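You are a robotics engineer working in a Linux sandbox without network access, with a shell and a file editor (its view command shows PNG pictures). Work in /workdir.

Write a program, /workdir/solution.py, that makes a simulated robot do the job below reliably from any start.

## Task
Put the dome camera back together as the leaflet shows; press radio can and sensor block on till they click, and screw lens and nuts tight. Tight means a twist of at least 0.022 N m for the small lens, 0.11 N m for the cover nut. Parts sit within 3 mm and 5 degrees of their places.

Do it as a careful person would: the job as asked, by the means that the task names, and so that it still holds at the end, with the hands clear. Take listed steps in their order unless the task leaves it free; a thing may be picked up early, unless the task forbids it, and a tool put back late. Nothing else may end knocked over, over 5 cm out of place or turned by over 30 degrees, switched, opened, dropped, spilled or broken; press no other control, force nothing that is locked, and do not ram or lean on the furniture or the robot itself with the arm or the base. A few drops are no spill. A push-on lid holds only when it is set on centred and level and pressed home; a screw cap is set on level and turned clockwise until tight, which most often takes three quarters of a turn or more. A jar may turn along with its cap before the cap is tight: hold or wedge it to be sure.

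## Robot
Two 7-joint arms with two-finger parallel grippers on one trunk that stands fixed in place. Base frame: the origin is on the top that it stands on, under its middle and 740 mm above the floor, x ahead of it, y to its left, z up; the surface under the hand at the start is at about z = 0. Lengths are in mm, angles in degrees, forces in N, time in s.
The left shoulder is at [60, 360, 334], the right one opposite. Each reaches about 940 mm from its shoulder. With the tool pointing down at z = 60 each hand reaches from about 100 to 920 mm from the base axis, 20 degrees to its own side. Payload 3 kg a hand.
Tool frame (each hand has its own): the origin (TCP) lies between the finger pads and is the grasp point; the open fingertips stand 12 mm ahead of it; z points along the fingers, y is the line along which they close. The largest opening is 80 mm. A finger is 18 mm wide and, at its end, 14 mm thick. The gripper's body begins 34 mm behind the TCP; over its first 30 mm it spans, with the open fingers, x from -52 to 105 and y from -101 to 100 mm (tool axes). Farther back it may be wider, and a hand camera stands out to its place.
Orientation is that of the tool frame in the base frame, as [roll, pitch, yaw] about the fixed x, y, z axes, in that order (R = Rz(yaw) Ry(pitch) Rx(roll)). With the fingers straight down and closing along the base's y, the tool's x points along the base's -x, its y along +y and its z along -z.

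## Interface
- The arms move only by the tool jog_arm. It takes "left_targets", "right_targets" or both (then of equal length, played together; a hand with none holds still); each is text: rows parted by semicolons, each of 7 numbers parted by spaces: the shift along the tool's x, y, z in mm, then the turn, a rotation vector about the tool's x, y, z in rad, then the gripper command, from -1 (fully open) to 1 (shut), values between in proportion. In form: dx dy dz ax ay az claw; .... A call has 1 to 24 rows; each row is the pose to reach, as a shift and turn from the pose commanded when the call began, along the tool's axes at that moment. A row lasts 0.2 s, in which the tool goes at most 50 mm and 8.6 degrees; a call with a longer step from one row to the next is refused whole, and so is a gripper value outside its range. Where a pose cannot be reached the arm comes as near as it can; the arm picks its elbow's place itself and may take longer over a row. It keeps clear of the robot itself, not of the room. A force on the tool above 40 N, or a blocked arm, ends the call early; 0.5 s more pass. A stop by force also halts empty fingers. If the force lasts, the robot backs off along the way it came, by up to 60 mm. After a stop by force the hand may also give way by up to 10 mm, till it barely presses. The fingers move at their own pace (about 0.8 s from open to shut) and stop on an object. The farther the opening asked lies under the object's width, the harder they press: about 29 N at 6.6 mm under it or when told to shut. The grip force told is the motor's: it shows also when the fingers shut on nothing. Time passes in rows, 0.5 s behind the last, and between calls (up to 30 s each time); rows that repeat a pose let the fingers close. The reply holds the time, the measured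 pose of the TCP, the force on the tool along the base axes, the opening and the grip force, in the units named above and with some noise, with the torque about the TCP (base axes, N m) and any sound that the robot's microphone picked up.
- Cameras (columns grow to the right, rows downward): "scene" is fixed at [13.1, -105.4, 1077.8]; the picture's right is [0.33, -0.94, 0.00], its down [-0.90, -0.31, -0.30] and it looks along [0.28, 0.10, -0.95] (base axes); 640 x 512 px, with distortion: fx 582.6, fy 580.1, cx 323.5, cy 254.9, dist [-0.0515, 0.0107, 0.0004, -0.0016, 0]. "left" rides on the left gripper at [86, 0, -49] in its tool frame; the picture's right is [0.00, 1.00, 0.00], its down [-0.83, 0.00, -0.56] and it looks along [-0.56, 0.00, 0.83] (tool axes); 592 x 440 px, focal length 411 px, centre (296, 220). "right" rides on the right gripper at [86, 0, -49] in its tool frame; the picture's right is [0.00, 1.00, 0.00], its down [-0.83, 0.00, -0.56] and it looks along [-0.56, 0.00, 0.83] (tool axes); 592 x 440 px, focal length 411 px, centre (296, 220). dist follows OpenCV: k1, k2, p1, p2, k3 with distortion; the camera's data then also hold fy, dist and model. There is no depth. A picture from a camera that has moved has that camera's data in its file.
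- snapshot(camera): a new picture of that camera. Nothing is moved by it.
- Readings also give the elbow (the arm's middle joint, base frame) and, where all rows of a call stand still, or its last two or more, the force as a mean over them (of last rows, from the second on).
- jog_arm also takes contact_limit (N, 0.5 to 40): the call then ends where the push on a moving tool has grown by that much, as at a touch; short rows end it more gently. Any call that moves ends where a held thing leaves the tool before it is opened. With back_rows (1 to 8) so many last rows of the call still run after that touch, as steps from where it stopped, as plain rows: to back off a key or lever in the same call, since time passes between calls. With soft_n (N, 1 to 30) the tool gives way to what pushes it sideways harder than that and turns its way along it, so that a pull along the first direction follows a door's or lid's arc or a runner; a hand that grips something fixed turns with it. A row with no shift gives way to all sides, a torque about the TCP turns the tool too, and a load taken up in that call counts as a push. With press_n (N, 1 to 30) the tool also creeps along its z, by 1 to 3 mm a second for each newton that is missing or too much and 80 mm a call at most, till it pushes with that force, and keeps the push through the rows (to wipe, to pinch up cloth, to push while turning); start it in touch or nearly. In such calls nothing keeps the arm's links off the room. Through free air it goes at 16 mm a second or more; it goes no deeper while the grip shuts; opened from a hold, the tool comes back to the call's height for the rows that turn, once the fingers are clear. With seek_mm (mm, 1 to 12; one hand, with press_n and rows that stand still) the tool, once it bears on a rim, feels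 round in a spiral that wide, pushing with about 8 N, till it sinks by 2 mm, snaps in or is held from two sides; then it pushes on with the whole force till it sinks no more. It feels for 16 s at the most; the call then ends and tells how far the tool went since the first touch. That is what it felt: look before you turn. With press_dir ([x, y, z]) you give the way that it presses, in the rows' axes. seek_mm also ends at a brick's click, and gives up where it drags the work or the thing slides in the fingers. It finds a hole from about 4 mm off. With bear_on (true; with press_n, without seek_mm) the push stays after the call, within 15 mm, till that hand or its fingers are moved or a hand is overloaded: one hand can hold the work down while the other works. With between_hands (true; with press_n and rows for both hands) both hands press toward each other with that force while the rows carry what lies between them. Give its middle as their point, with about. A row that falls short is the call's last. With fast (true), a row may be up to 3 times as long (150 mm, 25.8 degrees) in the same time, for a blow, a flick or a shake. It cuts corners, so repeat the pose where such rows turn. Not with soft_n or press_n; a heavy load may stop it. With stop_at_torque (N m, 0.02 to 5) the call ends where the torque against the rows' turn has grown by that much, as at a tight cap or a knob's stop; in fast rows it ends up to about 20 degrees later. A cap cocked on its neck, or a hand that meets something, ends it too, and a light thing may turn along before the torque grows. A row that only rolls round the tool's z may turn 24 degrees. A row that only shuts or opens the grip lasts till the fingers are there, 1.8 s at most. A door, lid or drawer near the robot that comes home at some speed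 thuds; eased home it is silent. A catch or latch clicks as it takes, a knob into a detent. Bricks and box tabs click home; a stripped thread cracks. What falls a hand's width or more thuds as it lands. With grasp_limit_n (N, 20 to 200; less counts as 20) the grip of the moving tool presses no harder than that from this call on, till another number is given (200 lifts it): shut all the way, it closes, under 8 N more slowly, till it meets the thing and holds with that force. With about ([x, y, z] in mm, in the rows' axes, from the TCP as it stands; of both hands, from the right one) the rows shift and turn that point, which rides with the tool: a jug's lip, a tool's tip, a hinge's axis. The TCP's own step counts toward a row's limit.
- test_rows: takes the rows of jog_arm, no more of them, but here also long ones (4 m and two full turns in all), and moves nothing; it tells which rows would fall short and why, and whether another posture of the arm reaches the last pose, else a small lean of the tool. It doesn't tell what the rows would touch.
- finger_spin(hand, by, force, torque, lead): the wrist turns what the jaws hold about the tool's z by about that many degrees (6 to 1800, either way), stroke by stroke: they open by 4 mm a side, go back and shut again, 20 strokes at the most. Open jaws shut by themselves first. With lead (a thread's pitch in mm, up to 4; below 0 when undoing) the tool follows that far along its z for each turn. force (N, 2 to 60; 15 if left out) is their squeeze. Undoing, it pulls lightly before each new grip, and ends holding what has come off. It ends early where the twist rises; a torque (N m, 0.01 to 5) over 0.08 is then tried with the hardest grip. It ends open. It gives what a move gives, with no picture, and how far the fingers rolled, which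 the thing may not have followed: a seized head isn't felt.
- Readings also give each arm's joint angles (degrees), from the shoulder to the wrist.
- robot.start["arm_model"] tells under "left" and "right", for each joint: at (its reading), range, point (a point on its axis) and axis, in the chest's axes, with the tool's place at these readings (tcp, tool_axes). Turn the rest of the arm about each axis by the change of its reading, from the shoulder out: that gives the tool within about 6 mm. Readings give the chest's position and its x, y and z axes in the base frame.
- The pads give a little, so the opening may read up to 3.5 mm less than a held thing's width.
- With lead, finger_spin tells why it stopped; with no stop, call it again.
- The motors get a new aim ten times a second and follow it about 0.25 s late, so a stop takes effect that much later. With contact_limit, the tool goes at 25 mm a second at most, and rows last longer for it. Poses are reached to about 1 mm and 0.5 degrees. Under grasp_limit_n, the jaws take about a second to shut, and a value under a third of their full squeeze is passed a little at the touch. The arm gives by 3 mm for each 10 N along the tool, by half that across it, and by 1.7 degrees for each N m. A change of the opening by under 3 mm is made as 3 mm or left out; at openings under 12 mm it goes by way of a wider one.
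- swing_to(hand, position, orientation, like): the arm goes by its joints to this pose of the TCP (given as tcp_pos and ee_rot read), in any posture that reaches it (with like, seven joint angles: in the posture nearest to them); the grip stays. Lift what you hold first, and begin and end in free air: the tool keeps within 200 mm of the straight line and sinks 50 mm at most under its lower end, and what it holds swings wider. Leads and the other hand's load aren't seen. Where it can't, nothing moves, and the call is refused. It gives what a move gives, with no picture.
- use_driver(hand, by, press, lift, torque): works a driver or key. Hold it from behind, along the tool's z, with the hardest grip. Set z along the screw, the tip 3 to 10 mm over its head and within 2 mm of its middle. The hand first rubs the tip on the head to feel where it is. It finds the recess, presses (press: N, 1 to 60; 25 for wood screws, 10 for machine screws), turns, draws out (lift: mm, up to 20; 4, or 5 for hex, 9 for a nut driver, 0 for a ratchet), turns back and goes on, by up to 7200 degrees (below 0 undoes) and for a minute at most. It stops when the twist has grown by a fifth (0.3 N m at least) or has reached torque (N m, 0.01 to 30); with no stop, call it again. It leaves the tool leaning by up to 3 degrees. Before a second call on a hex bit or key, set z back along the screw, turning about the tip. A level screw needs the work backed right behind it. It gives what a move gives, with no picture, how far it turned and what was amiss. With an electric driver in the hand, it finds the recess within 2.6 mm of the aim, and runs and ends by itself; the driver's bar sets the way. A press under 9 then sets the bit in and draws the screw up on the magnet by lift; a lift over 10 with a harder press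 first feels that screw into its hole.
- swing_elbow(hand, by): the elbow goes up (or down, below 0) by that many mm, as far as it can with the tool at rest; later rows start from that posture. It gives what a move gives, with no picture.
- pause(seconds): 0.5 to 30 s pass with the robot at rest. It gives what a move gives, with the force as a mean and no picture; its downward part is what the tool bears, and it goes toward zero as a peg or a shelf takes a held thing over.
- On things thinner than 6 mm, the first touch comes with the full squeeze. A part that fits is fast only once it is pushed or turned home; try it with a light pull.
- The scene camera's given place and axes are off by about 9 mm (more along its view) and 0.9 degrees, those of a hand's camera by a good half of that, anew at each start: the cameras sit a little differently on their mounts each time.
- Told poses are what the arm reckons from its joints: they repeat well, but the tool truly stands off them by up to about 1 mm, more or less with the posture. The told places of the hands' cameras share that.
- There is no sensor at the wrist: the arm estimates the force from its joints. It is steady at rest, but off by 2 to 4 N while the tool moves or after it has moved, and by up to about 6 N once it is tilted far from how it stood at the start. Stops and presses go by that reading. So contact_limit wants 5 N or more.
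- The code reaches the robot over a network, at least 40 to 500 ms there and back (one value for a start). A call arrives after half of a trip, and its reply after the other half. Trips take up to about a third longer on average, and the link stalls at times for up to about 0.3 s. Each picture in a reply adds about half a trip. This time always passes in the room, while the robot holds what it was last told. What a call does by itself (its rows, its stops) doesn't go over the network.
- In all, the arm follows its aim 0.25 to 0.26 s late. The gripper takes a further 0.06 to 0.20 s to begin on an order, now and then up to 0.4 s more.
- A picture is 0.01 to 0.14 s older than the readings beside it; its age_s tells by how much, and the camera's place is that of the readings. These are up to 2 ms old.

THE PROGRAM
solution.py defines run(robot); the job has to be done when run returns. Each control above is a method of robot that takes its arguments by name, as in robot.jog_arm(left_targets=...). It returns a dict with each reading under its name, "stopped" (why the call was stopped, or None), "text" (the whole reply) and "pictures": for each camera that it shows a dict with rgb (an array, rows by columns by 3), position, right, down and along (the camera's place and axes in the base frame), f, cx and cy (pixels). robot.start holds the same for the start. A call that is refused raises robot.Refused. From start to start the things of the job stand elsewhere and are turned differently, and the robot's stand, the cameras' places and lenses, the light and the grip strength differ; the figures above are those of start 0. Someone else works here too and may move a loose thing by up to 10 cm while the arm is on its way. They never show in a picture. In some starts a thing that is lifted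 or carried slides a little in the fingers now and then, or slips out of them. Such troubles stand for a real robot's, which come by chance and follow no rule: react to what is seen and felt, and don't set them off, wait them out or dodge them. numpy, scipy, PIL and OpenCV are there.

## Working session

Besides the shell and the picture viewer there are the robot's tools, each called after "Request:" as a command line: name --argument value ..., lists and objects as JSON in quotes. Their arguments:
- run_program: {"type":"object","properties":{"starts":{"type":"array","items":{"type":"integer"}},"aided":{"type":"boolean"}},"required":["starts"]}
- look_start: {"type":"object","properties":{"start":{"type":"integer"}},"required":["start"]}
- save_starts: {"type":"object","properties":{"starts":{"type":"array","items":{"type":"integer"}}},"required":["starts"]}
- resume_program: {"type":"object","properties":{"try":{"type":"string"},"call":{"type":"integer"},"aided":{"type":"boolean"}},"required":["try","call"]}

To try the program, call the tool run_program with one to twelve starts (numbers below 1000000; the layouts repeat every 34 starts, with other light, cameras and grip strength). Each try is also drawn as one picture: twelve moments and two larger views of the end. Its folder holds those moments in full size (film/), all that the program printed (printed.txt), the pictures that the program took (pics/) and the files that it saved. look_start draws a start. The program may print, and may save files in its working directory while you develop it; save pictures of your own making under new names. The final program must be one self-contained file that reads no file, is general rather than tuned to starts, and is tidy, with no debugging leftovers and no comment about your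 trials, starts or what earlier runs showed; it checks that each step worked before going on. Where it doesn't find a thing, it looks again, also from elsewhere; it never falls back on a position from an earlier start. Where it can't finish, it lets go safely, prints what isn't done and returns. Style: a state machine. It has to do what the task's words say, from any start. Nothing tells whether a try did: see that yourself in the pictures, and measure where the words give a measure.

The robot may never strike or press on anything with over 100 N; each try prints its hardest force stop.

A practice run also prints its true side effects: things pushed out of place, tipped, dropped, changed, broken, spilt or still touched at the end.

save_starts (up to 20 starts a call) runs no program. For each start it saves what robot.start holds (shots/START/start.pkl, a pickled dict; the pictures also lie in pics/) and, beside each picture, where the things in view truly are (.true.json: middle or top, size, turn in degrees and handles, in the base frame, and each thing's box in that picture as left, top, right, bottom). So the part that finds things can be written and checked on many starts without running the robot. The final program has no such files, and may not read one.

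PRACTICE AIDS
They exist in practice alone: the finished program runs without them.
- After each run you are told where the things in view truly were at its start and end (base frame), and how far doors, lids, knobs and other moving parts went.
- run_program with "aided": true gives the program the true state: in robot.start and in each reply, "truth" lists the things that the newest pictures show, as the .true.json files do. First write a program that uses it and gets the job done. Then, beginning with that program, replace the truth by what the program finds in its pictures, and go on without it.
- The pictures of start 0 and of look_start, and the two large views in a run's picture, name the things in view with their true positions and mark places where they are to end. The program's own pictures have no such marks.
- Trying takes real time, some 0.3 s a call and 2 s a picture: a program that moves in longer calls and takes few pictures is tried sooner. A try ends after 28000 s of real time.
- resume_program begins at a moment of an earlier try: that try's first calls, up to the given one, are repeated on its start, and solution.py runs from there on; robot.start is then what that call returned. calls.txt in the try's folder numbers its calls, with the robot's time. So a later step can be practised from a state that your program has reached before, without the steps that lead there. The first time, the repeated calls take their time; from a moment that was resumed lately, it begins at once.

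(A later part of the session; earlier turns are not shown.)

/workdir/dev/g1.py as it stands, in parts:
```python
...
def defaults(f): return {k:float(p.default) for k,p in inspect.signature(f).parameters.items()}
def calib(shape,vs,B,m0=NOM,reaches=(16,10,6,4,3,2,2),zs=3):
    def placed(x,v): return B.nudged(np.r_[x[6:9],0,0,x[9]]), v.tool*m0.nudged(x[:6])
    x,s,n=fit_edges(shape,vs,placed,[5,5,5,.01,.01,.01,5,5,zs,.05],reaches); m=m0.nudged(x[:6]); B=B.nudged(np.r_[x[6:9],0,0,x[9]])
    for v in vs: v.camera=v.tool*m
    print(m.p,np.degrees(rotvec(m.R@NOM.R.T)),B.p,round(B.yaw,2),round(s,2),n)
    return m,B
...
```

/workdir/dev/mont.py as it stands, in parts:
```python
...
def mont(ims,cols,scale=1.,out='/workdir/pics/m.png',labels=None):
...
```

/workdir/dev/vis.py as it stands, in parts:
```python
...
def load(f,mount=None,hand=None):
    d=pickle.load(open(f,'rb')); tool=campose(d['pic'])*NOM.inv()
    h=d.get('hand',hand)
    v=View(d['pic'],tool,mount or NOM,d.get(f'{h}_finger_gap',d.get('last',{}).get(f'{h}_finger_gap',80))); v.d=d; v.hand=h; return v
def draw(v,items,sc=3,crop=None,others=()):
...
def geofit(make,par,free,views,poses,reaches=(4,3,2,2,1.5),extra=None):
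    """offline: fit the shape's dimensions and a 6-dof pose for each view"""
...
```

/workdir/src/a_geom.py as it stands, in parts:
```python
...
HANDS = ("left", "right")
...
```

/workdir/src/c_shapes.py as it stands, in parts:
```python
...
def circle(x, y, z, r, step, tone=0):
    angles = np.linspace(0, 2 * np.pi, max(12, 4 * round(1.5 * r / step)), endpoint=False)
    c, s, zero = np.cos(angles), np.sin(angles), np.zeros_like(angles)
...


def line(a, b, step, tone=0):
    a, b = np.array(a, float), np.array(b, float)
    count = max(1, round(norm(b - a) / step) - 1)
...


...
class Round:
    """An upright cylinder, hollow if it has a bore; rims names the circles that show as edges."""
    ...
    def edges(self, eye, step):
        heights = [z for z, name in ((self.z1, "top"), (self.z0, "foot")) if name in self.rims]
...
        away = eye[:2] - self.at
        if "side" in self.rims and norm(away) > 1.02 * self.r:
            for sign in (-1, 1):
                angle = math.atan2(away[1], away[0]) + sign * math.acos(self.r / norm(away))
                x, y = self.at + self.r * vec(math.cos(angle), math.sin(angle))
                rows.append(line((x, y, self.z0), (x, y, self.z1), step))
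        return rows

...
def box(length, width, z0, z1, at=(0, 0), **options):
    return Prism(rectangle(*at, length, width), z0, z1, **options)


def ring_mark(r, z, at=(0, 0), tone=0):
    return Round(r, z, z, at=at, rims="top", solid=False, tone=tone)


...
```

View /workdir/pics/m.png

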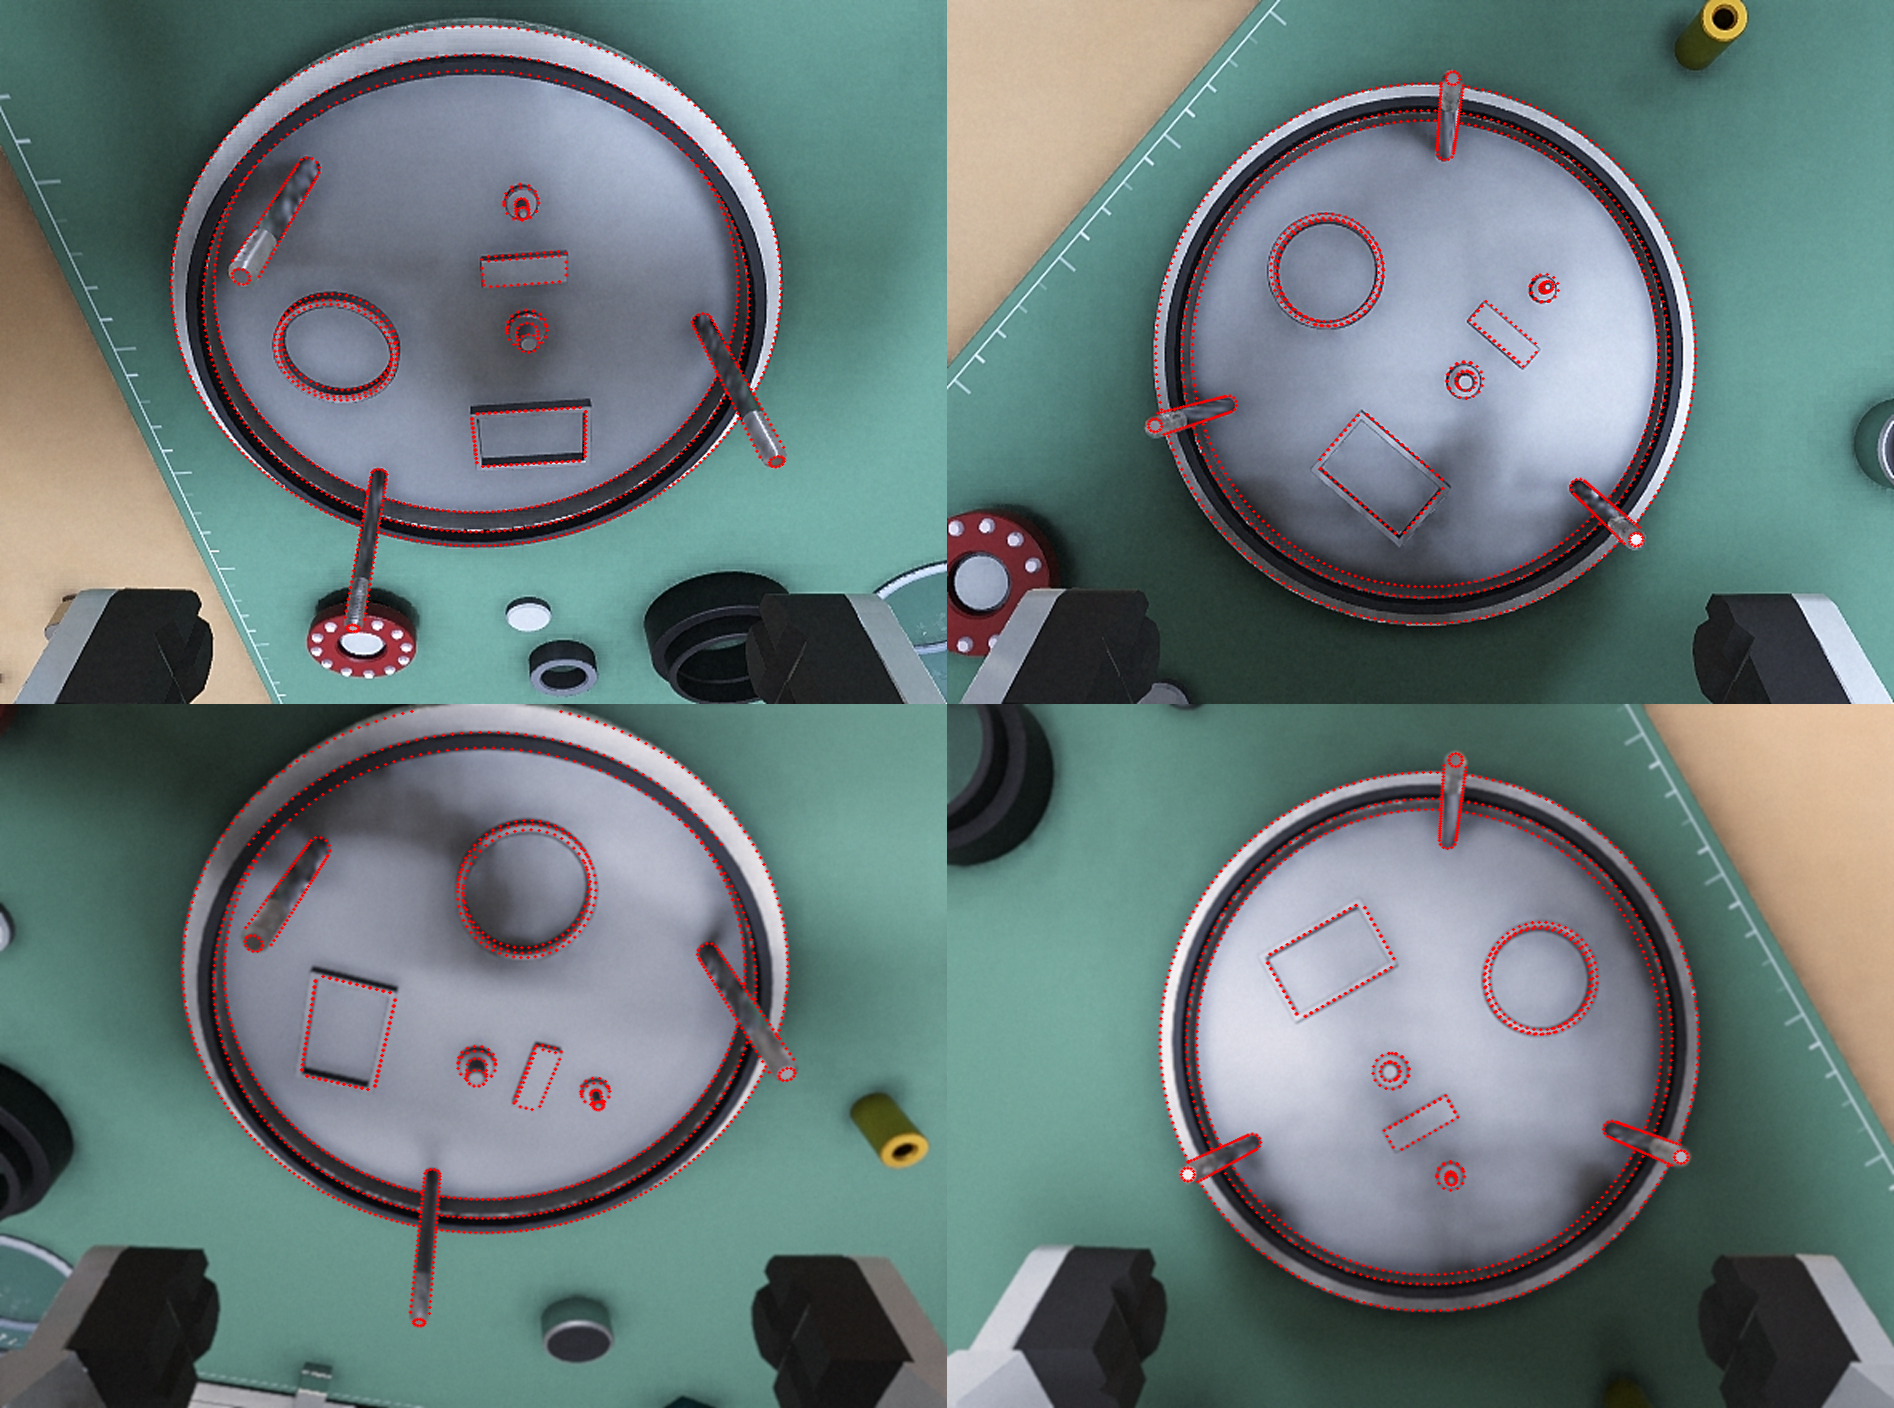

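```bash
cd /workdir/src; python3 - <<'E'
s=open('c_shapes.py').read()
s=s.replace('''        heights = [z for z, name in ((self.z1, "top"), (self.z0, "foot")) if name in self.rims]
        rows = [circle(*self.at, z, r, step, self.tone) for z in heights for r in (self.r, self.bore) if r]''','''        rows = [circle(*self.at, z, r, step, self.tone * up * out)
                for z, up, name in ((self.z1, 1, "top"), (self.z0, -1, "foot")) if name in self.rims
                for r, out in ((self.r, 1), (self.bore, -1)) if r]''')
s=s.replace('''        heights = [z for z, name in ((self.z1, "top"), (self.z0, "foot")) if name in self.rims]
        pairs = list(zip(self.outline, np.roll(self.outline, -1, 0)))
        rows = [line((*a, z), (*b, z), step, self.tone) for z in heights for a, b in pairs]''','''        rows = [line((*a, z), (*b, z), step, self.tone * up)
                for z, up, name in ((self.z1, 1, "top"), (self.z0, -1, "foot")) if name in self.rims
                for a, b in zip(self.outline, np.roll(self.outline, -1, 0))]''')
open('c_shapes.py','w').write(s)
E
cd ../dev; cat > g2.py <<'E'
from g1 import *
def base(R=78,zr=13.5,go=73,gi=70,gt=70,zg=17,fl=6,sx=61,bx=-35,by=50,sr=2.5,st=60,tr=1.5,spx=-38,spi=14.3,spo=17,sph=9,dx=14,dy=-36,dl=36,dw=24,dli=31.5,dwi=19.5,dh=9,px=14,p1=2,p2=38,b1=5.2,b2=4,bh=8.5,r1=2.6,r2=1.5,h1=14,h2=14,ry=20,rl=22,rw=8,rh=8.5):
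    S=((sx,0),(bx,by),(bx,-by)); wl=(dl-dli)/2; ww=(dw-dwi)/2
    return [Round(R,0,zr,bore=gi,rims=''),Round(go,zr,zg,bore=gt,rims=''),ring_mark(go,zr,tone=-1),ring_mark(gi,fl,tone=1),Round(gi,0,fl,rims=''),ring_mark(R,zr,tone=1),ring_mark(gt,zg,tone=1),
      *[Round(sr,fl,st-1,at=a,rims='foot side') for a in S],*[ring_mark(tr,st,at=a) for a in S],Round(spo,fl,sph,bore=spi,at=(spx,0),rims='top foot',tone=1),
      box(dl,dw,fl,dh,(dx,dy),rims='top foot',solid=False,tone=1),box(dli,dwi,fl,dh,(dx,dy),rims='top foot',solid=False,tone=-1),
      *[box(wl,dw,fl,dh,(dx+s*(dl-wl)/2,dy),rims='') for s in(-1,1)],*[box(dl,ww,fl,dh,(dx,dy+s*(dw-ww)/2),rims='') for s in(-1,1)],
      Round(b1,fl,bh,at=(px,p1),tone=1),Round(b2,fl,bh,at=(px,p2),tone=1),Round(r1,bh,h1,at=(px,p1),tone=1),Round(r2,bh,h2,at=(px,p2),tone=1),box(rl,rw,fl,rh,(px,ry),rims='top foot',tone=1)]
if __name__=='__main__':
    M,BB,_=pickle.load(open('cal0.pkl','rb')); par=defaults(base)
    V={h:[load(f'../runs/007_start0/cal_{h}{k}.pkl',M[h]) for k in range(8)] for h in HANDS}
    for h in HANDS: BB[h].p[2]-=2.2
    for it in range(2):
        for h in HANDS[::-1]:
            p2,_=geofit(base,par,[k for k in par if k not in('R','st')],V[h],[BB[h]]*8,extra=[3,3,3,1e-6,1e-6,.05])
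        par=p2
        for h in HANDS: M[h],BB[h]=calib(base(**par),V[h],BB[h],M[h],reaches=(4,3,2,2))
    pickle.dump((M,BB,par),open('cal1.pkl','wb'))
    mont([draw(V['left'][k],[(base(**par),BB['left'])],3)[150:1150,400:1400] for k in (1,5)],2,0.9)
E
python3 g2.py
```

```text
support 0.8 {'R': 78.0, 'zr': 13.77, 'go': 72.6, 'gi': 70.03, 'gt': 69.84, 'zg': 15.12, 'fl': 6.34, 'sx': 61.03, 'bx': -34.95, 'by': 49.98, 'sr': 2.4, 'st': 60.0, 'tr': 1.49, 'spx': -37.86, 'spi': 15.15, 'spo': 16.72, 'sph': 10.42, 'dx': 14.01, 'dy': -35.95, 'dl': 34.92, 'dw': 23.04, 'dli': 31.39, 'dwi': 19.39, 'dh': 9.6, 'px': 14.05, 'p1': 2.03, 'p2': 37.99, 'b1': 5.25, 'b2': 3.92, 'bh': 9.33, 'r1': 2.71, 'r2': 1.35, 'h1': 14.13, 'h2': 14.09, 'ry': 19.85, 'rl': 21.47, 'rw': 7.41, 'rh': 8.5}
support 0.84 {'R': 78.0, 'zr': 13.64, 'go': 72.74, 'gi': 70.12, 'gt': 69.99, 'zg': 14.52, 'fl': 5.99, 'sx': 61.05, 'bx': -35.02, 'by': 49.96, 'sr': 2.47, 'st': 60.0, 'tr': 1.45, 'spx': -37.98, 'spi': 15.26, 'spo': 16.6, 'sph': 10.49, 'dx': 13.97, 'dy': -35.96, 'dl': 34.78, 'dw': 22.87, 'dli': 31.6, 'dwi': 19.56, 'dh': 9.55, 'px': 13.9, 'p1': 1.96, 'p2': 38.02, 'b1': 4.72, 'b2': 3.44, 'bh': 8.6, 'r1': 2.55, 'r2': 1.28, 'h1': 13.79, 'h2': 13.9, 'ry': 20.02, 'rl': 21.23, 'rw': 7.41, 'rh': 8.48}
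[ 85.84  -0.25 -45.18] [ 0.21 -0.26  0.15] [299.77  44.48   8.53] -0.6 0.67 10376
[ 80.3   -1.2  -49.97] [ 0.71  0.33 -0.21] [300.25  44.29   8.25] 0.01 0.77 10269
support 0.8 {'R': 78.0, 'zr': 13.73, 'go': 72.59, 'gi': 70.06, 'gt': 69.87, 'zg': 15.01, 'fl': 6.22, 'sx': 61.02, 'bx': -34.95, 'by': 49.97, 'sr': 2.4, 'st': 60.0, 'tr': 1.48, 'spx': -37.87, 'spi': 15.16, 'spo': 16.71, 'sph': 10.37, 'dx': 14.02, 'dy': -35.93, 'dl': 34.88, 'dw': 23.01, 'dli': 31.42, 'dwi': 19.42, 'dh': 9.53, 'px': 14.02, 'p1': 1.93, 'p2': 37.96, 'b1': 4.49, 'b2': 3.39, 'bh': 8.54, 'r1': 2.43, 'r2': 1.21, 'h1': 13.55, 'h2': 13.8, 'ry': 19.9, 'rl': 21.38, 'rw': 7.37, 'rh': 8.36}
support 0.84 {'R': 78.0, 'zr': 13.63, 'go': 72.74, 'gi': 70.14, 'gt': 70.01, 'zg': 14.44, 'fl': 5.94, 'sx': 61.05, 'bx': -35.01, 'by': 49.95, 'sr': 2.47, 'st': 60.0, 'tr': 1.45, 'spx': -37.99, 'spi': 15.27, 'spo': 16.59, 'sph': 10.53, 'dx': 13.97, 'dy': -35.96, 'dl': 34.77, 'dw': 22.86, 'dli': 31.61, 'dwi': 19.57, 'dh': 9.51, 'px': 13.91, 'p1': 1.96, 'p2': 38.02, 'b1': 4.71, 'b2': 3.43, 'bh': 8.57, 'r1': 2.55, 'r2': 1.27, 'h1': 13.77, 'h2': 13.86, 'ry': 20.02, 'rl': 21.23, 'rw': 7.39, 'rh': 8.44}
[ 85.81  -0.25 -45.19] [ 0.21 -0.25  0.14] [299.77  44.48   8.54] -0.6 0.67 10381
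[ 80.26  -1.2  -50.  ] [ 0.71  0.34 -0.21] [300.25  44.29   8.28] 0.01 0.77 10273
```

View /workdir/pics/m.png

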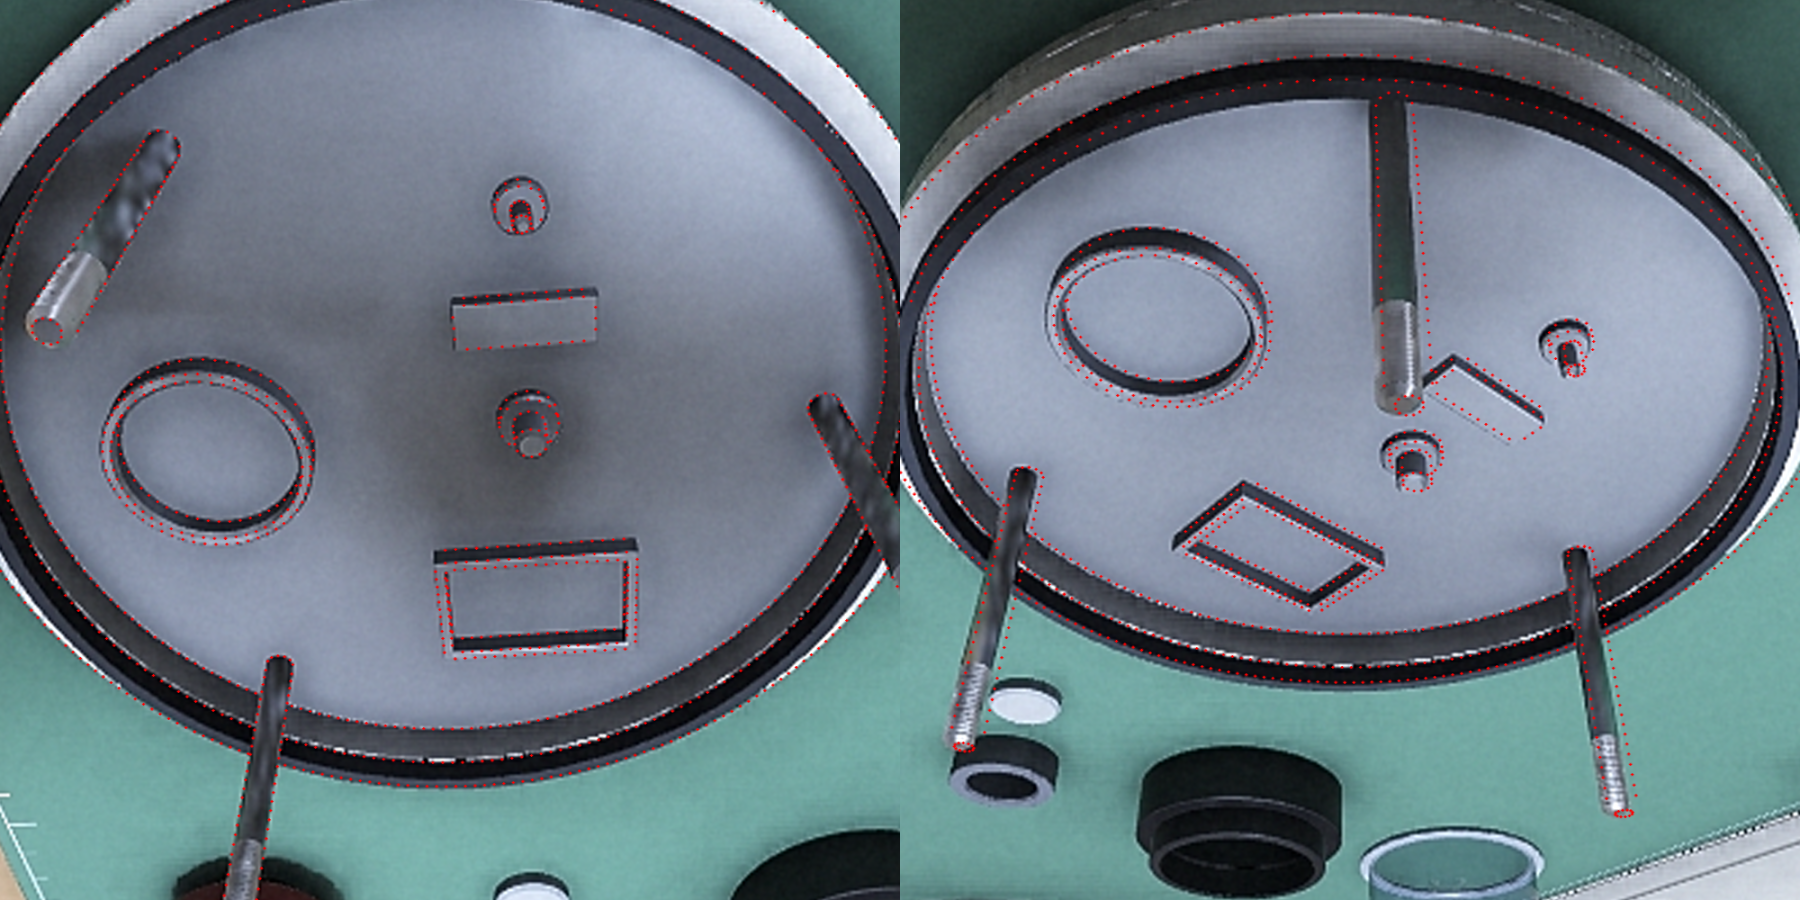

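```bash
cd /workdir; ls; ls src dev runs; wc -l src/* dev/*.py; cat src/a_geom.py src/b_arm.py
```

```text
dev
pics
runs
shots
solution.py
src
start0
summ.py
dev:
arm0.py
cal0.pkl
cal1.pkl
e1.py
e2.py
e3.py
e4.py
g1.py
g2.py
geo.py
lib0.py
lib1.py
lib2.py
lib3.py
mont.py
t1.py
t2.py
vis.py

runs:
002_start1
004_start0
005_start0
006_start0
007_start0

src:
a_geom.py
b_arm.py
c_shapes.py
d_view.py
   89 src/a_geom.py
  115 src/b_arm.py
  113 src/c_shapes.py
  130 src/d_view.py
    1 dev/arm0.py
   16 dev/e1.py
   32 dev/e2.py
   29 dev/e3.py
   20 dev/e4.py
   31 dev/g1.py
   19 dev/g2.py
   14 dev/geo.py
   43 dev/lib0.py
   40 dev/lib1.py
   31 dev/lib2.py
   92 dev/lib3.py
   16 dev/mont.py
   10 dev/t1.py
   10 dev/t2.py
   47 dev/vis.py
  898 total
import math

import cv2
import numpy as np
from scipy.spatial.transform import Rotation

HANDS = ("left", "right")
X, Y, Z = np.eye(3)


# ---------------------------------------------------------------- geometry

def vec(*values):
    return np.array(values, float)


def norm(v):
    return np.linalg.norm(v, axis=-1)


def unit(v):
    return v / np.maximum(norm(v), 1e-9)[..., None]


def dot(a, b):
    return (a * b).sum(-1)


def wrap(angle, period=360.0):
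    return (angle + period / 2) % period - period / 2


def turn(axis, degrees):
    return cv2.Rodrigues(np.asarray(axis, float) * math.radians(degrees))[0]


def rotvec(R):
    return Rotation.from_matrix(R).as_rotvec()


class Pose:
    """A rigid placement: position in mm and a rotation matrix."""

    def __init__(self, p=(0, 0, 0), R=None):
        self.p = np.array(p, float)
        self.R = np.eye(3) if R is None else np.array(R, float)

    def __mul__(self, other):
        return Pose(self.p + self.R @ other.p, self.R @ other.R)

    def __call__(self, points):
        return np.asarray(points, float) @ self.R.T + self.p

    def inv(self):
        return Pose(-self.R.T @ self.p, self.R.T)

    def shifted(self, by):
        return Pose(self.p + by, self.R)

    def ahead(self, mm):
        return self.shifted(mm * self.R[:, 2])

    def nudged(self, step):
        """Shifted by step[:3] and turned about its own origin by step[3:] (rad), in the parent's axes."""
        return Pose(self.p + step[:3], cv2.Rodrigues(np.array(step[3:6], float))[0] @ self.R)

    def angle_to(self, other):
        return math.degrees(norm(rotvec(self.R.T @ other.R)))

    @property
    def yaw(self):
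        return math.degrees(math.atan2(self.R[1, 0] - self.R[0, 1], self.R[0, 0] + self.R[1, 1]))

    @property
    def tilt(self):
        return math.degrees(math.acos(np.clip(self.R[2, 2], -1, 1)))


def flat(x, y, z, yaw=0.0):
    return Pose((x, y, z), turn(Z, yaw))


def pointing_down(yaw=0.0, pitch=0.0):
    """Tool axes with the fingers down; the hand's camera faces along yaw, and pitch lifts it."""
    return turn(Z, yaw) @ turn(Y, pitch) @ np.diag([-1.0, 1.0, -1.0])


def grid(xs, ys, zs):
    return np.stack(np.meshgrid(xs, ys, zs, indexing="ij"), -1).reshape(-1, 3).astype(float)


# ---------------------------------------------------------------- arm model

UPPER_ARM, FOREARM, ELBOW_STEP, WRIST_STEP, HAND_LENGTH = 316.0, 384.0, 82.5, 88.0, 207.0
FINGERTIP = 12.0

# Balls (x, y, z, radius) that cover the gripper's body and the wrist, in tool axes.
HAND_BALLS = np.vstack([
    np.c_[grid([-9, 9], np.linspace(-88, 88, 12), [-47]), np.full(24, 13.5)],
    np.c_[grid([0], np.linspace(-72, 72, 7), [-72]), np.full(7, 32.0)],
    np.c_[grid([-42], [-12, 12], [-48, -66, -82]), np.full(6, 12.5)],
    [[88, 0, -52, 20], [72, 0, -72, 14], [50, 0, -88, 14], [55, 0, -122, 32],
     [0, 0, -138, 47], [0, 0, -192, 48], [0, 0, -242, 48]]])


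def finger_balls(gap):
    """Balls that cover both fingers at this opening, in tool axes."""
    rows = [(4, 8.5, 3.6), (10, 8.5, 3.6), (4, 2, 4), (11, 2, 4), (5, -6, 5), (13, -6, 5),
            (6, -16, 6), (16, -16, 6), (7, -27, 7), (19, -27, 7)]
    return np.array([(x * (9.5 - r), side * (gap / 2 + y), z, r)
                     for y, z, r in rows for x in (-1, 0, 1) for side in (-1, 1)])


def signed_angle(axis, a, b):
    return np.degrees(np.arctan2(dot(np.cross(a, b), axis), dot(a, b)))


class Arm:
    """Forward and closed-form inverse kinematics of one arm, and the balls that cover it."""

    def __init__(self, model, chest):
        self.at = np.array(model["at"], float)
        self.range = np.array(model["range"], float)
        self.points = chest(model["point"])
        self.axes = unit(np.array(model["axis"]) @ chest.R.T)
        self.tool = chest * Pose(model["tcp"], Rotation.from_matrix(np.array(model["tool_axes"]).T).as_matrix())
        self.shoulder = self.points[0]
        self.side = float(np.sign(self.axes[0, 2]))
        self.zero = self.at - self._angles(list(self.axes), self.tool.R[:, 0])

    @staticmethod
    def _angles(axes, tool_x):
        chain = [X, *axes, tool_x]
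        return np.stack([signed_angle(chain[i + 1], chain[i], chain[i + 2]) for i in range(7)], -1)

    def frames(self, q):
        """Joint points, joint axes, TCP and tool axes for each row of joint angles."""
        change = np.radians(np.atleast_2d(q) - self.at)
        R, t = np.tile(np.eye(3), (len(change), 1, 1)), np.zeros((len(change), 3))
        points, axes = [], []
        for i in range(7):
            points.append(R @ self.points[i] + t)
            axes.append(R @ self.axes[i])
            R = R @ Rotation.from_rotvec(change[:, i, None] * self.axes[i]).as_matrix()
            t = points[-1] - R @ self.points[i]
        return np.stack(points, 1), np.stack(axes, 1), R @ self.tool.p + t, R @ self.tool.R

    def pose(self, q):
        _, _, p, R = self.frames(q)
        return Pose(p[0], R[0])

    def postures(self, pose, margin=4.0):
        """Joint angles that reach the pose, spread over the arm's redundancy."""
        along = pose.R[:, 2]
        hub = pose.p - HAND_LENGTH * along
        first = unit(np.cross(along, np.cross(hub - self.shoulder, along)))
        swivel = np.radians(np.r_[0.01, 3:360:6.0])[:, None]
        out = np.cos(swivel) * first + np.sin(swivel) * np.cross(along, first)
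        out = np.vstack([out, out])
        branch = np.repeat([1.0, -1.0], len(swivel))
        reach = hub - WRIST_STEP * out - self.shoulder
        span, w, wrist_axis = norm(reach), unit(reach), np.cross(out, along)
        a, b = math.hypot(UPPER_ARM, ELBOW_STEP), math.hypot(FOREARM, ELBOW_STEP)
        with np.errstate(invalid="ignore", divide="ignore"):
            alpha = np.arccos((a * a + span ** 2 - b * b) / (2 * a * span)) + math.atan(ELBOW_STEP / UPPER_ARM)
            beta = np.arccos((b * b + span ** 2 - a * a) / (2 * b * span)) + math.atan(ELBOW_STEP / FOREARM)
            lean = dot(w, wrist_axis)
            e1 = unit(wrist_axis - lean[:, None] * w)
            c = -lean / np.tan(beta) / np.sqrt(1 - lean ** 2)
            m = c[:, None] * e1 + (branch * np.sqrt(1 - c * c))[:, None] * np.cross(w, e1)
        upper = np.cos(alpha)[:, None] * w - np.sin(alpha)[:, None] * m
        fore = np.cos(beta)[:, None] * w + np.sin(beta)[:, None] * m
        found = []
        for flip in (1, -1):
            axes = [self.side * Z, flip * unit(np.cross(Z, upper)), self.side * upper, np.cross(w, m),
                    self.side * fore, wrist_axis, self.side * along]
            middle = self.range.mean(1)
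            found.append(middle + wrap(self._angles(axes, pose.R[:, 0]) + self.zero - middle))
        q = np.vstack(found)
        q = q[np.isfinite(q).all(1)]
        return q[self.slack(q) >= margin]

    def slack(self, q):
        """Degrees left to the nearest joint stop."""
        return np.minimum(q - self.range[:, 0], self.range[:, 1] - q).min(-1)

    def balls(self, q, carried=HAND_BALLS):
        """Centres and radii of balls over the trunk end, the forearm and what rides on the tool."""
        P, W, tcp, R = self.frames(q)
        shoulder, elbow, wrist = P[:, 0], P[:, 3], P[:, 4]
        upper, fore, aside = self.side * W[:, 2], self.side * W[:, 4], self.side * W[:, 5]
        bar = unit(np.cross(fore, np.cross(aside, fore)))
        links = [(shoulder - drop * Z, r) for drop, r in ((320, 80), (280, 72), (240, 66), (200, 62), (160, 60), (120, 60), (70, 60))]
        links += [(shoulder + s * W[:, 1], 58) for s in (-62, 0, 62)]
        links += [(shoulder + s * upper, 58) for s in (70, 130, 190, 250)]
        links += [(elbow + s * W[:, 3], 55) for s in (-56, 0, 56)]
        links += [(wrist - s * fore + t * bar, r) for s, t, r in
                  ((300, 0, 57), (235, 0, 56), (180, 45, 44), (130, 75, 36), (75, 85, 34), (0, 75, 50), (0, 0, 52))]
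        centres = np.concatenate([np.stack([c for c, _ in links], 1),
                                  tcp[:, None] + carried[:, :3] @ R.transpose(0, 2, 1)], 1)
        return centres, np.r_[[r for _, r in links], carried[:, 3]]


TRUNK_END, FOREARM_END = slice(0, 12), slice(19, None)
```

```bash
cd /workdir; cat src/c_shapes.py src/d_view.py
```

```text
# ---------------------------------------------------------------- shapes

# An edge point is a row: position, direction, tone (1 if brighter on its left seen from above, -1 if darker, else 0).

def circle(x, y, z, r, step, tone=0):
    angles = np.linspace(0, 2 * np.pi, max(12, 4 * round(1.5 * r / step)), endpoint=False)
    c, s, zero = np.cos(angles), np.sin(angles), np.zeros_like(angles)
    return np.c_[x + r * c, y + r * s, zero + z, -s, c, zero, zero + tone]


def line(a, b, step, tone=0):
    a, b = np.array(a, float), np.array(b, float)
    count = max(1, round(norm(b - a) / step) - 1)
    return np.c_[np.linspace(a, b, count + 2)[1:-1], np.tile([*unit(b - a), tone], (count, 1))]


def rectangle(x, y, length, width):
    return [(x + i * length / 2, y + j * width / 2) for i, j in ((1, 1), (-1, 1), (-1, -1), (1, -1))]


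def slab_span(start, rate, low, high):
    """The stretch of each ray start + t * rate that lies between low and high."""
    rate = np.where(np.abs(rate) < 1e-9, 1e-9, rate)
    a, b = (low - start) / rate, (high - start) / rate
    return np.minimum(a, b), np.maximum(a, b)


class Round:
    """An upright cylinder, hollow if it has a bore; rims names the circles that show as edges."""

    def __init__(self, r, z0, z1, bore=0.0, at=(0, 0), rims="top foot side", solid=True, tone=0):
        self.r, self.z0, self.z1, self.bore, self.at = r, z0, z1, bore, np.array(at, float)
        self.rims, self.solid, self.tone = rims.split(), solid, tone

    def edges(self, eye, step):
        rows = [circle(*self.at, z, r, step, self.tone * up * out)
                for z, up, name in ((self.z1, 1, "top"), (self.z0, -1, "foot")) if name in self.rims
                for r, out in ((self.r, 1), (self.bore, -1)) if r]
        away = eye[:2] - self.at
        if "side" in self.rims and norm(away) > 1.02 * self.r:
            for sign in (-1, 1):
                angle = math.atan2(away[1], away[0]) + sign * math.acos(self.r / norm(away))
                x, y = self.at + self.r * vec(math.cos(angle), math.sin(angle))
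                rows.append(line((x, y, self.z0), (x, y, self.z1), step))
        return rows

    def _span(self, start, ray, r):
        p, d = start[:, :2] - self.at, ray[:, :2]
        a, b = dot(d, d) + 1e-12, dot(p, d)
        root = np.sqrt(np.maximum(b * b - a * (dot(p, p) - r * r), 0))
        return (-b - root) / a, (-b + root) / a

    def hides(self, start, ray):
        near, far = slab_span(start[:, 2], ray[:, 2], self.z0 + 0.05, self.z1 - 0.05)
        enter, leave = self._span(start, ray, self.r - 0.05)
        near, far = np.maximum(np.maximum(near, enter), 0), np.minimum(far, leave)
        inside = np.maximum(far - near, 0)
        if self.bore:
            enter, leave = self._span(start, ray, self.bore + 0.05)
            inside -= np.maximum(np.minimum(far, leave) - np.maximum(near, enter), 0)
        return inside > 0.01


class Prism:
    """An upright prism over a convex outline (counter-clockwise)."""

    def __init__(self, outline, z0, z1, rims="top foot side", solid=True, tone=0):
        self.outline, self.z0, self.z1 = np.array(outline, float), z0, z1
        self.rims, self.solid, self.tone = rims.split(), solid, tone
        sides = unit(np.roll(self.outline, -1, 0) - self.outline)
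        self.normals = np.c_[sides[:, 1], -sides[:, 0]]

    def edges(self, eye, step):
        rows = [line((*a, z), (*b, z), step, self.tone * up)
                for z, up, name in ((self.z1, 1, "top"), (self.z0, -1, "foot")) if name in self.rims
                for a, b in zip(self.outline, np.roll(self.outline, -1, 0))]
        if "side" in self.rims:
            rows += [line((*a, self.z0), (*a, self.z1), step) for a in self.outline]
        return rows

    def hides(self, start, ray):
        near, far = slab_span(start[:, 2], ray[:, 2], self.z0 + 0.05, self.z1 - 0.05)
        enter, leave = slab_span(start[:, :2] @ self.normals.T, ray[:, :2] @ self.normals.T,
                                 -1e4, dot(self.outline, self.normals) - 0.05)
        return np.minimum(far, leave.min(1)) - np.maximum(np.maximum(near, enter.max(1)), 0) > 0.01


def box(length, width, z0, z1, at=(0, 0), **options):
    return Prism(rectangle(*at, length, width), z0, z1, **options)


def ring_mark(r, z, at=(0, 0), tone=0):
    return Round(r, z, z, at=at, rims="top", solid=False, tone=tone)


def box_mark(length, width, z, at=(0, 0), tone=0):
    return box(length, width, z, z, at, rims="top", solid=False, tone=tone)


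def hidden_by(shape, points, eye):
    rays = unit(eye - points)
    hidden = np.zeros(len(points), bool)
    for piece in shape:
        if piece.solid:
            hidden |= piece.hides(points, rays)
    return hidden


def finger_shape(gap):
    return [box(19, depth, z0, z1, at=(0, side * (gap / 2 + inner + depth / 2)), rims="")
            for side in (-1, 1) for inner, depth, z0, z1 in ((0, 15, -8, 12.5), (6, 22, -34, -8))]


# ---------------------------------------------------------------- pictures and edge fitting

class View:
    """One picture of a hand's camera with the poses that belong to it."""

    def __init__(self, picture, tool, mount, gap):
        self.image = picture["rgb"].astype(np.float32)
        self.soft = cv2.GaussianBlur(self.image, (0, 0), 0.7)
        self.f, self.centre = float(picture["f"]), vec(picture["cx"], picture["cy"])
        self.tool, self.camera, self.fingers = tool, tool * mount, finger_shape(gap)

    def pixels(self, in_camera):
        return in_camera[..., :2] / np.maximum(in_camera[..., 2:], 1.0) * self.f + self.centre

    def project(self, points):
        return self.pixels(self.camera.inv()(points))

    def on_level(self, pixels, z):
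        """Where the rays through these pixels meet the level z."""
        pixels = np.asarray(pixels, float)
        rays = np.concatenate([(pixels - self.centre) / self.f, np.ones((*pixels.shape[:-1], 1))], -1) @ self.camera.R.T
        return self.camera.p + rays * ((z - self.camera.p[2]) / np.minimum(rays[..., 2:], -1e-3))

    def sample(self, pixels, image=None):
        spots = pixels.reshape(-1, 2).astype(np.float32)
        padded = np.zeros((-(-max(len(spots), 1) // 1024) * 1024, 2), np.float32)
        padded[:len(spots)] = spots
        values = cv2.remap(self.soft if image is None else image, padded.reshape(-1, 1024, 2), None,
                           cv2.INTER_LINEAR, borderMode=cv2.BORDER_REPLICATE)
        return values.reshape(len(padded), -1)[:len(spots)].reshape(*pixels.shape[:-1], -1)

    def shows(self, points, others=(), border=4):
        """Which points lie in the picture and are not behind the fingers or the other (shape, pose) pairs."""
        local = self.camera.inv()(points)
        pixels, size = self.pixels(local), self.image.shape[1::-1]
        seen = (local[:, 2] > 20) & (pixels > border).all(1) & (pixels < vec(*size) - 1 - border).all(1)
        for shape, pose in ((self.fingers, self.tool), *others):
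            back = pose.inv()
            seen &= ~hidden_by(shape, back(points), back(self.camera.p))
        return seen

    def outline(self, shape, pose, others=(), spacing=4.0):
        """Visible edge points of a shape with their directions, in the shape's own axes."""
        eye = pose.inv()(self.camera.p)
        step = spacing * norm(eye) / self.f
        rows = np.vstack([row for piece in shape for row in piece.edges(eye, step)])
        return rows[self.shows(pose(rows[:, :3]), others) & ~hidden_by(shape, rows[:, :3], eye)]

    def edge_frames(self, rows, in_camera):
        """Pixels of edge points, and unit vectors along and across the edges."""
        spots = self.pixels(in_camera(rows[:, :3]))
        along = unit(self.pixels(in_camera(rows[:, :3] + 0.05 * rows[:, 3:6])) - spots)
        return spots, along, along[:, ::-1] * (1, -1)

    def match(self, spots, along, across, tone, reach):
        """Offset across each edge to the best step in colour, and that step's contrast."""
        offsets = np.arange(-reach - 1, reach + 1.01, 0.5)
        strip = (spots[:, None, None] + offsets[:, None, None] * across[:, None, None]
                 + vec(-1.3, 0, 1.3)[:, None] * along[:, None, None])
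        profile = self.sample(strip).mean(2)
        change = profile[:, 2:] - profile[:, :-2]
        slope = norm(change) * (change.sum(-1) * tone[:, None] >= 0) / (profile.mean((1, 2))[:, None] + 25)
        before, middle, after = slope[:, :-2], slope[:, 1:-1], slope[:, 2:]
        offsets = offsets[2:-2]
        merit = np.sqrt(middle) * ((middle >= before) & (middle >= after)) * np.exp(-(offsets / reach) ** 2)
        rows, best = np.arange(len(spots)), merit.argmax(1)
        a, b, c = before[rows, best], middle[rows, best], after[rows, best]
        shift = np.clip(0.5 * (a - c) / np.minimum(a - 2 * b + c, -1e-9), -0.5, 0.5)
        return offsets[best] + 0.5 * shift, b * (merit[rows, best] > 0)


def edge_weight(contrast):
    return np.clip((contrast - 0.02) / 0.08, 0, 1)


def fit_edges(shape, views, placed, spread, reaches, others=()):
    """Parameters x that lay the shape's edges on the pictures; placed(x, view) gives (shape pose, camera pose).

    Also returns the share of the edge points that found a clear edge close by, and their number.
    """
    x, support, count = np.zeros(len(spread)), 0.0, 0
    prior = np.diag(1 / np.asarray(spread, float) ** 2)

    def in_camera(values, view):
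        pose, camera = placed(values, view)
        return camera.inv() * pose

    for reach in reaches:
        slopes, offsets, weights = [], [], []
        for view in views:
            pose, view.camera = placed(x, view)
            rows = view.outline(shape, pose, others)
            if len(rows) < 6:
                continue
            spots, along, across = view.edge_frames(rows, in_camera(x, view))
            offset, contrast = view.match(spots, along, across, rows[:, 6], reach)
            moved = [view.pixels(in_camera(x + step, view)(rows[:, :3])) for step in 1e-4 * np.eye(len(x))]
            slopes.append(dot(np.array(moved) - spots, across).T / 1e-4)
            offsets.append(offset)
            weights.append(edge_weight(contrast))
        if not slopes:
            return x, 0.0, 0
        J, offset, weight = np.vstack(slopes), np.concatenate(offsets), np.concatenate(weights)
        step = np.zeros_like(x)
        for scale in (reach, reach / 2, reach / 3, reach / 4):
            trust = weight / (1 + ((offset - J @ step) / scale) ** 2) ** 2
            step = np.linalg.solve((J.T * trust) @ J + prior, (J.T * trust) @ offset - prior @ x)
        x = x + step
        support, count = float(np.mean(weight * (np.abs(offset - J @ step) < 1.0))), len(offset)
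    return x, support, count


class Fit:
    """A shape's pose as fitted to pictures, moving only within spread (3 shifts in mm, 3 turns in degrees)."""

    def __init__(self, shape, views, guess, spread, reaches=(5, 3, 2), others=(), axes=None):
        axes = np.eye(3) if axes is None else axes
        spread = np.array(spread, float) * np.repeat([1, math.pi / 180], 3)
        free = spread > 0

        def pose_at(x):
            step = np.zeros(6)
            step[free] = x
            return guess.nudged(np.r_[axes @ step[:3], axes @ step[3:]])

        x, self.support, self.count = fit_edges(shape, views, lambda x, view: (pose_at(x), view.camera),
                                                spread[free], reaches, others)
        self.pose = pose_at(x)
```

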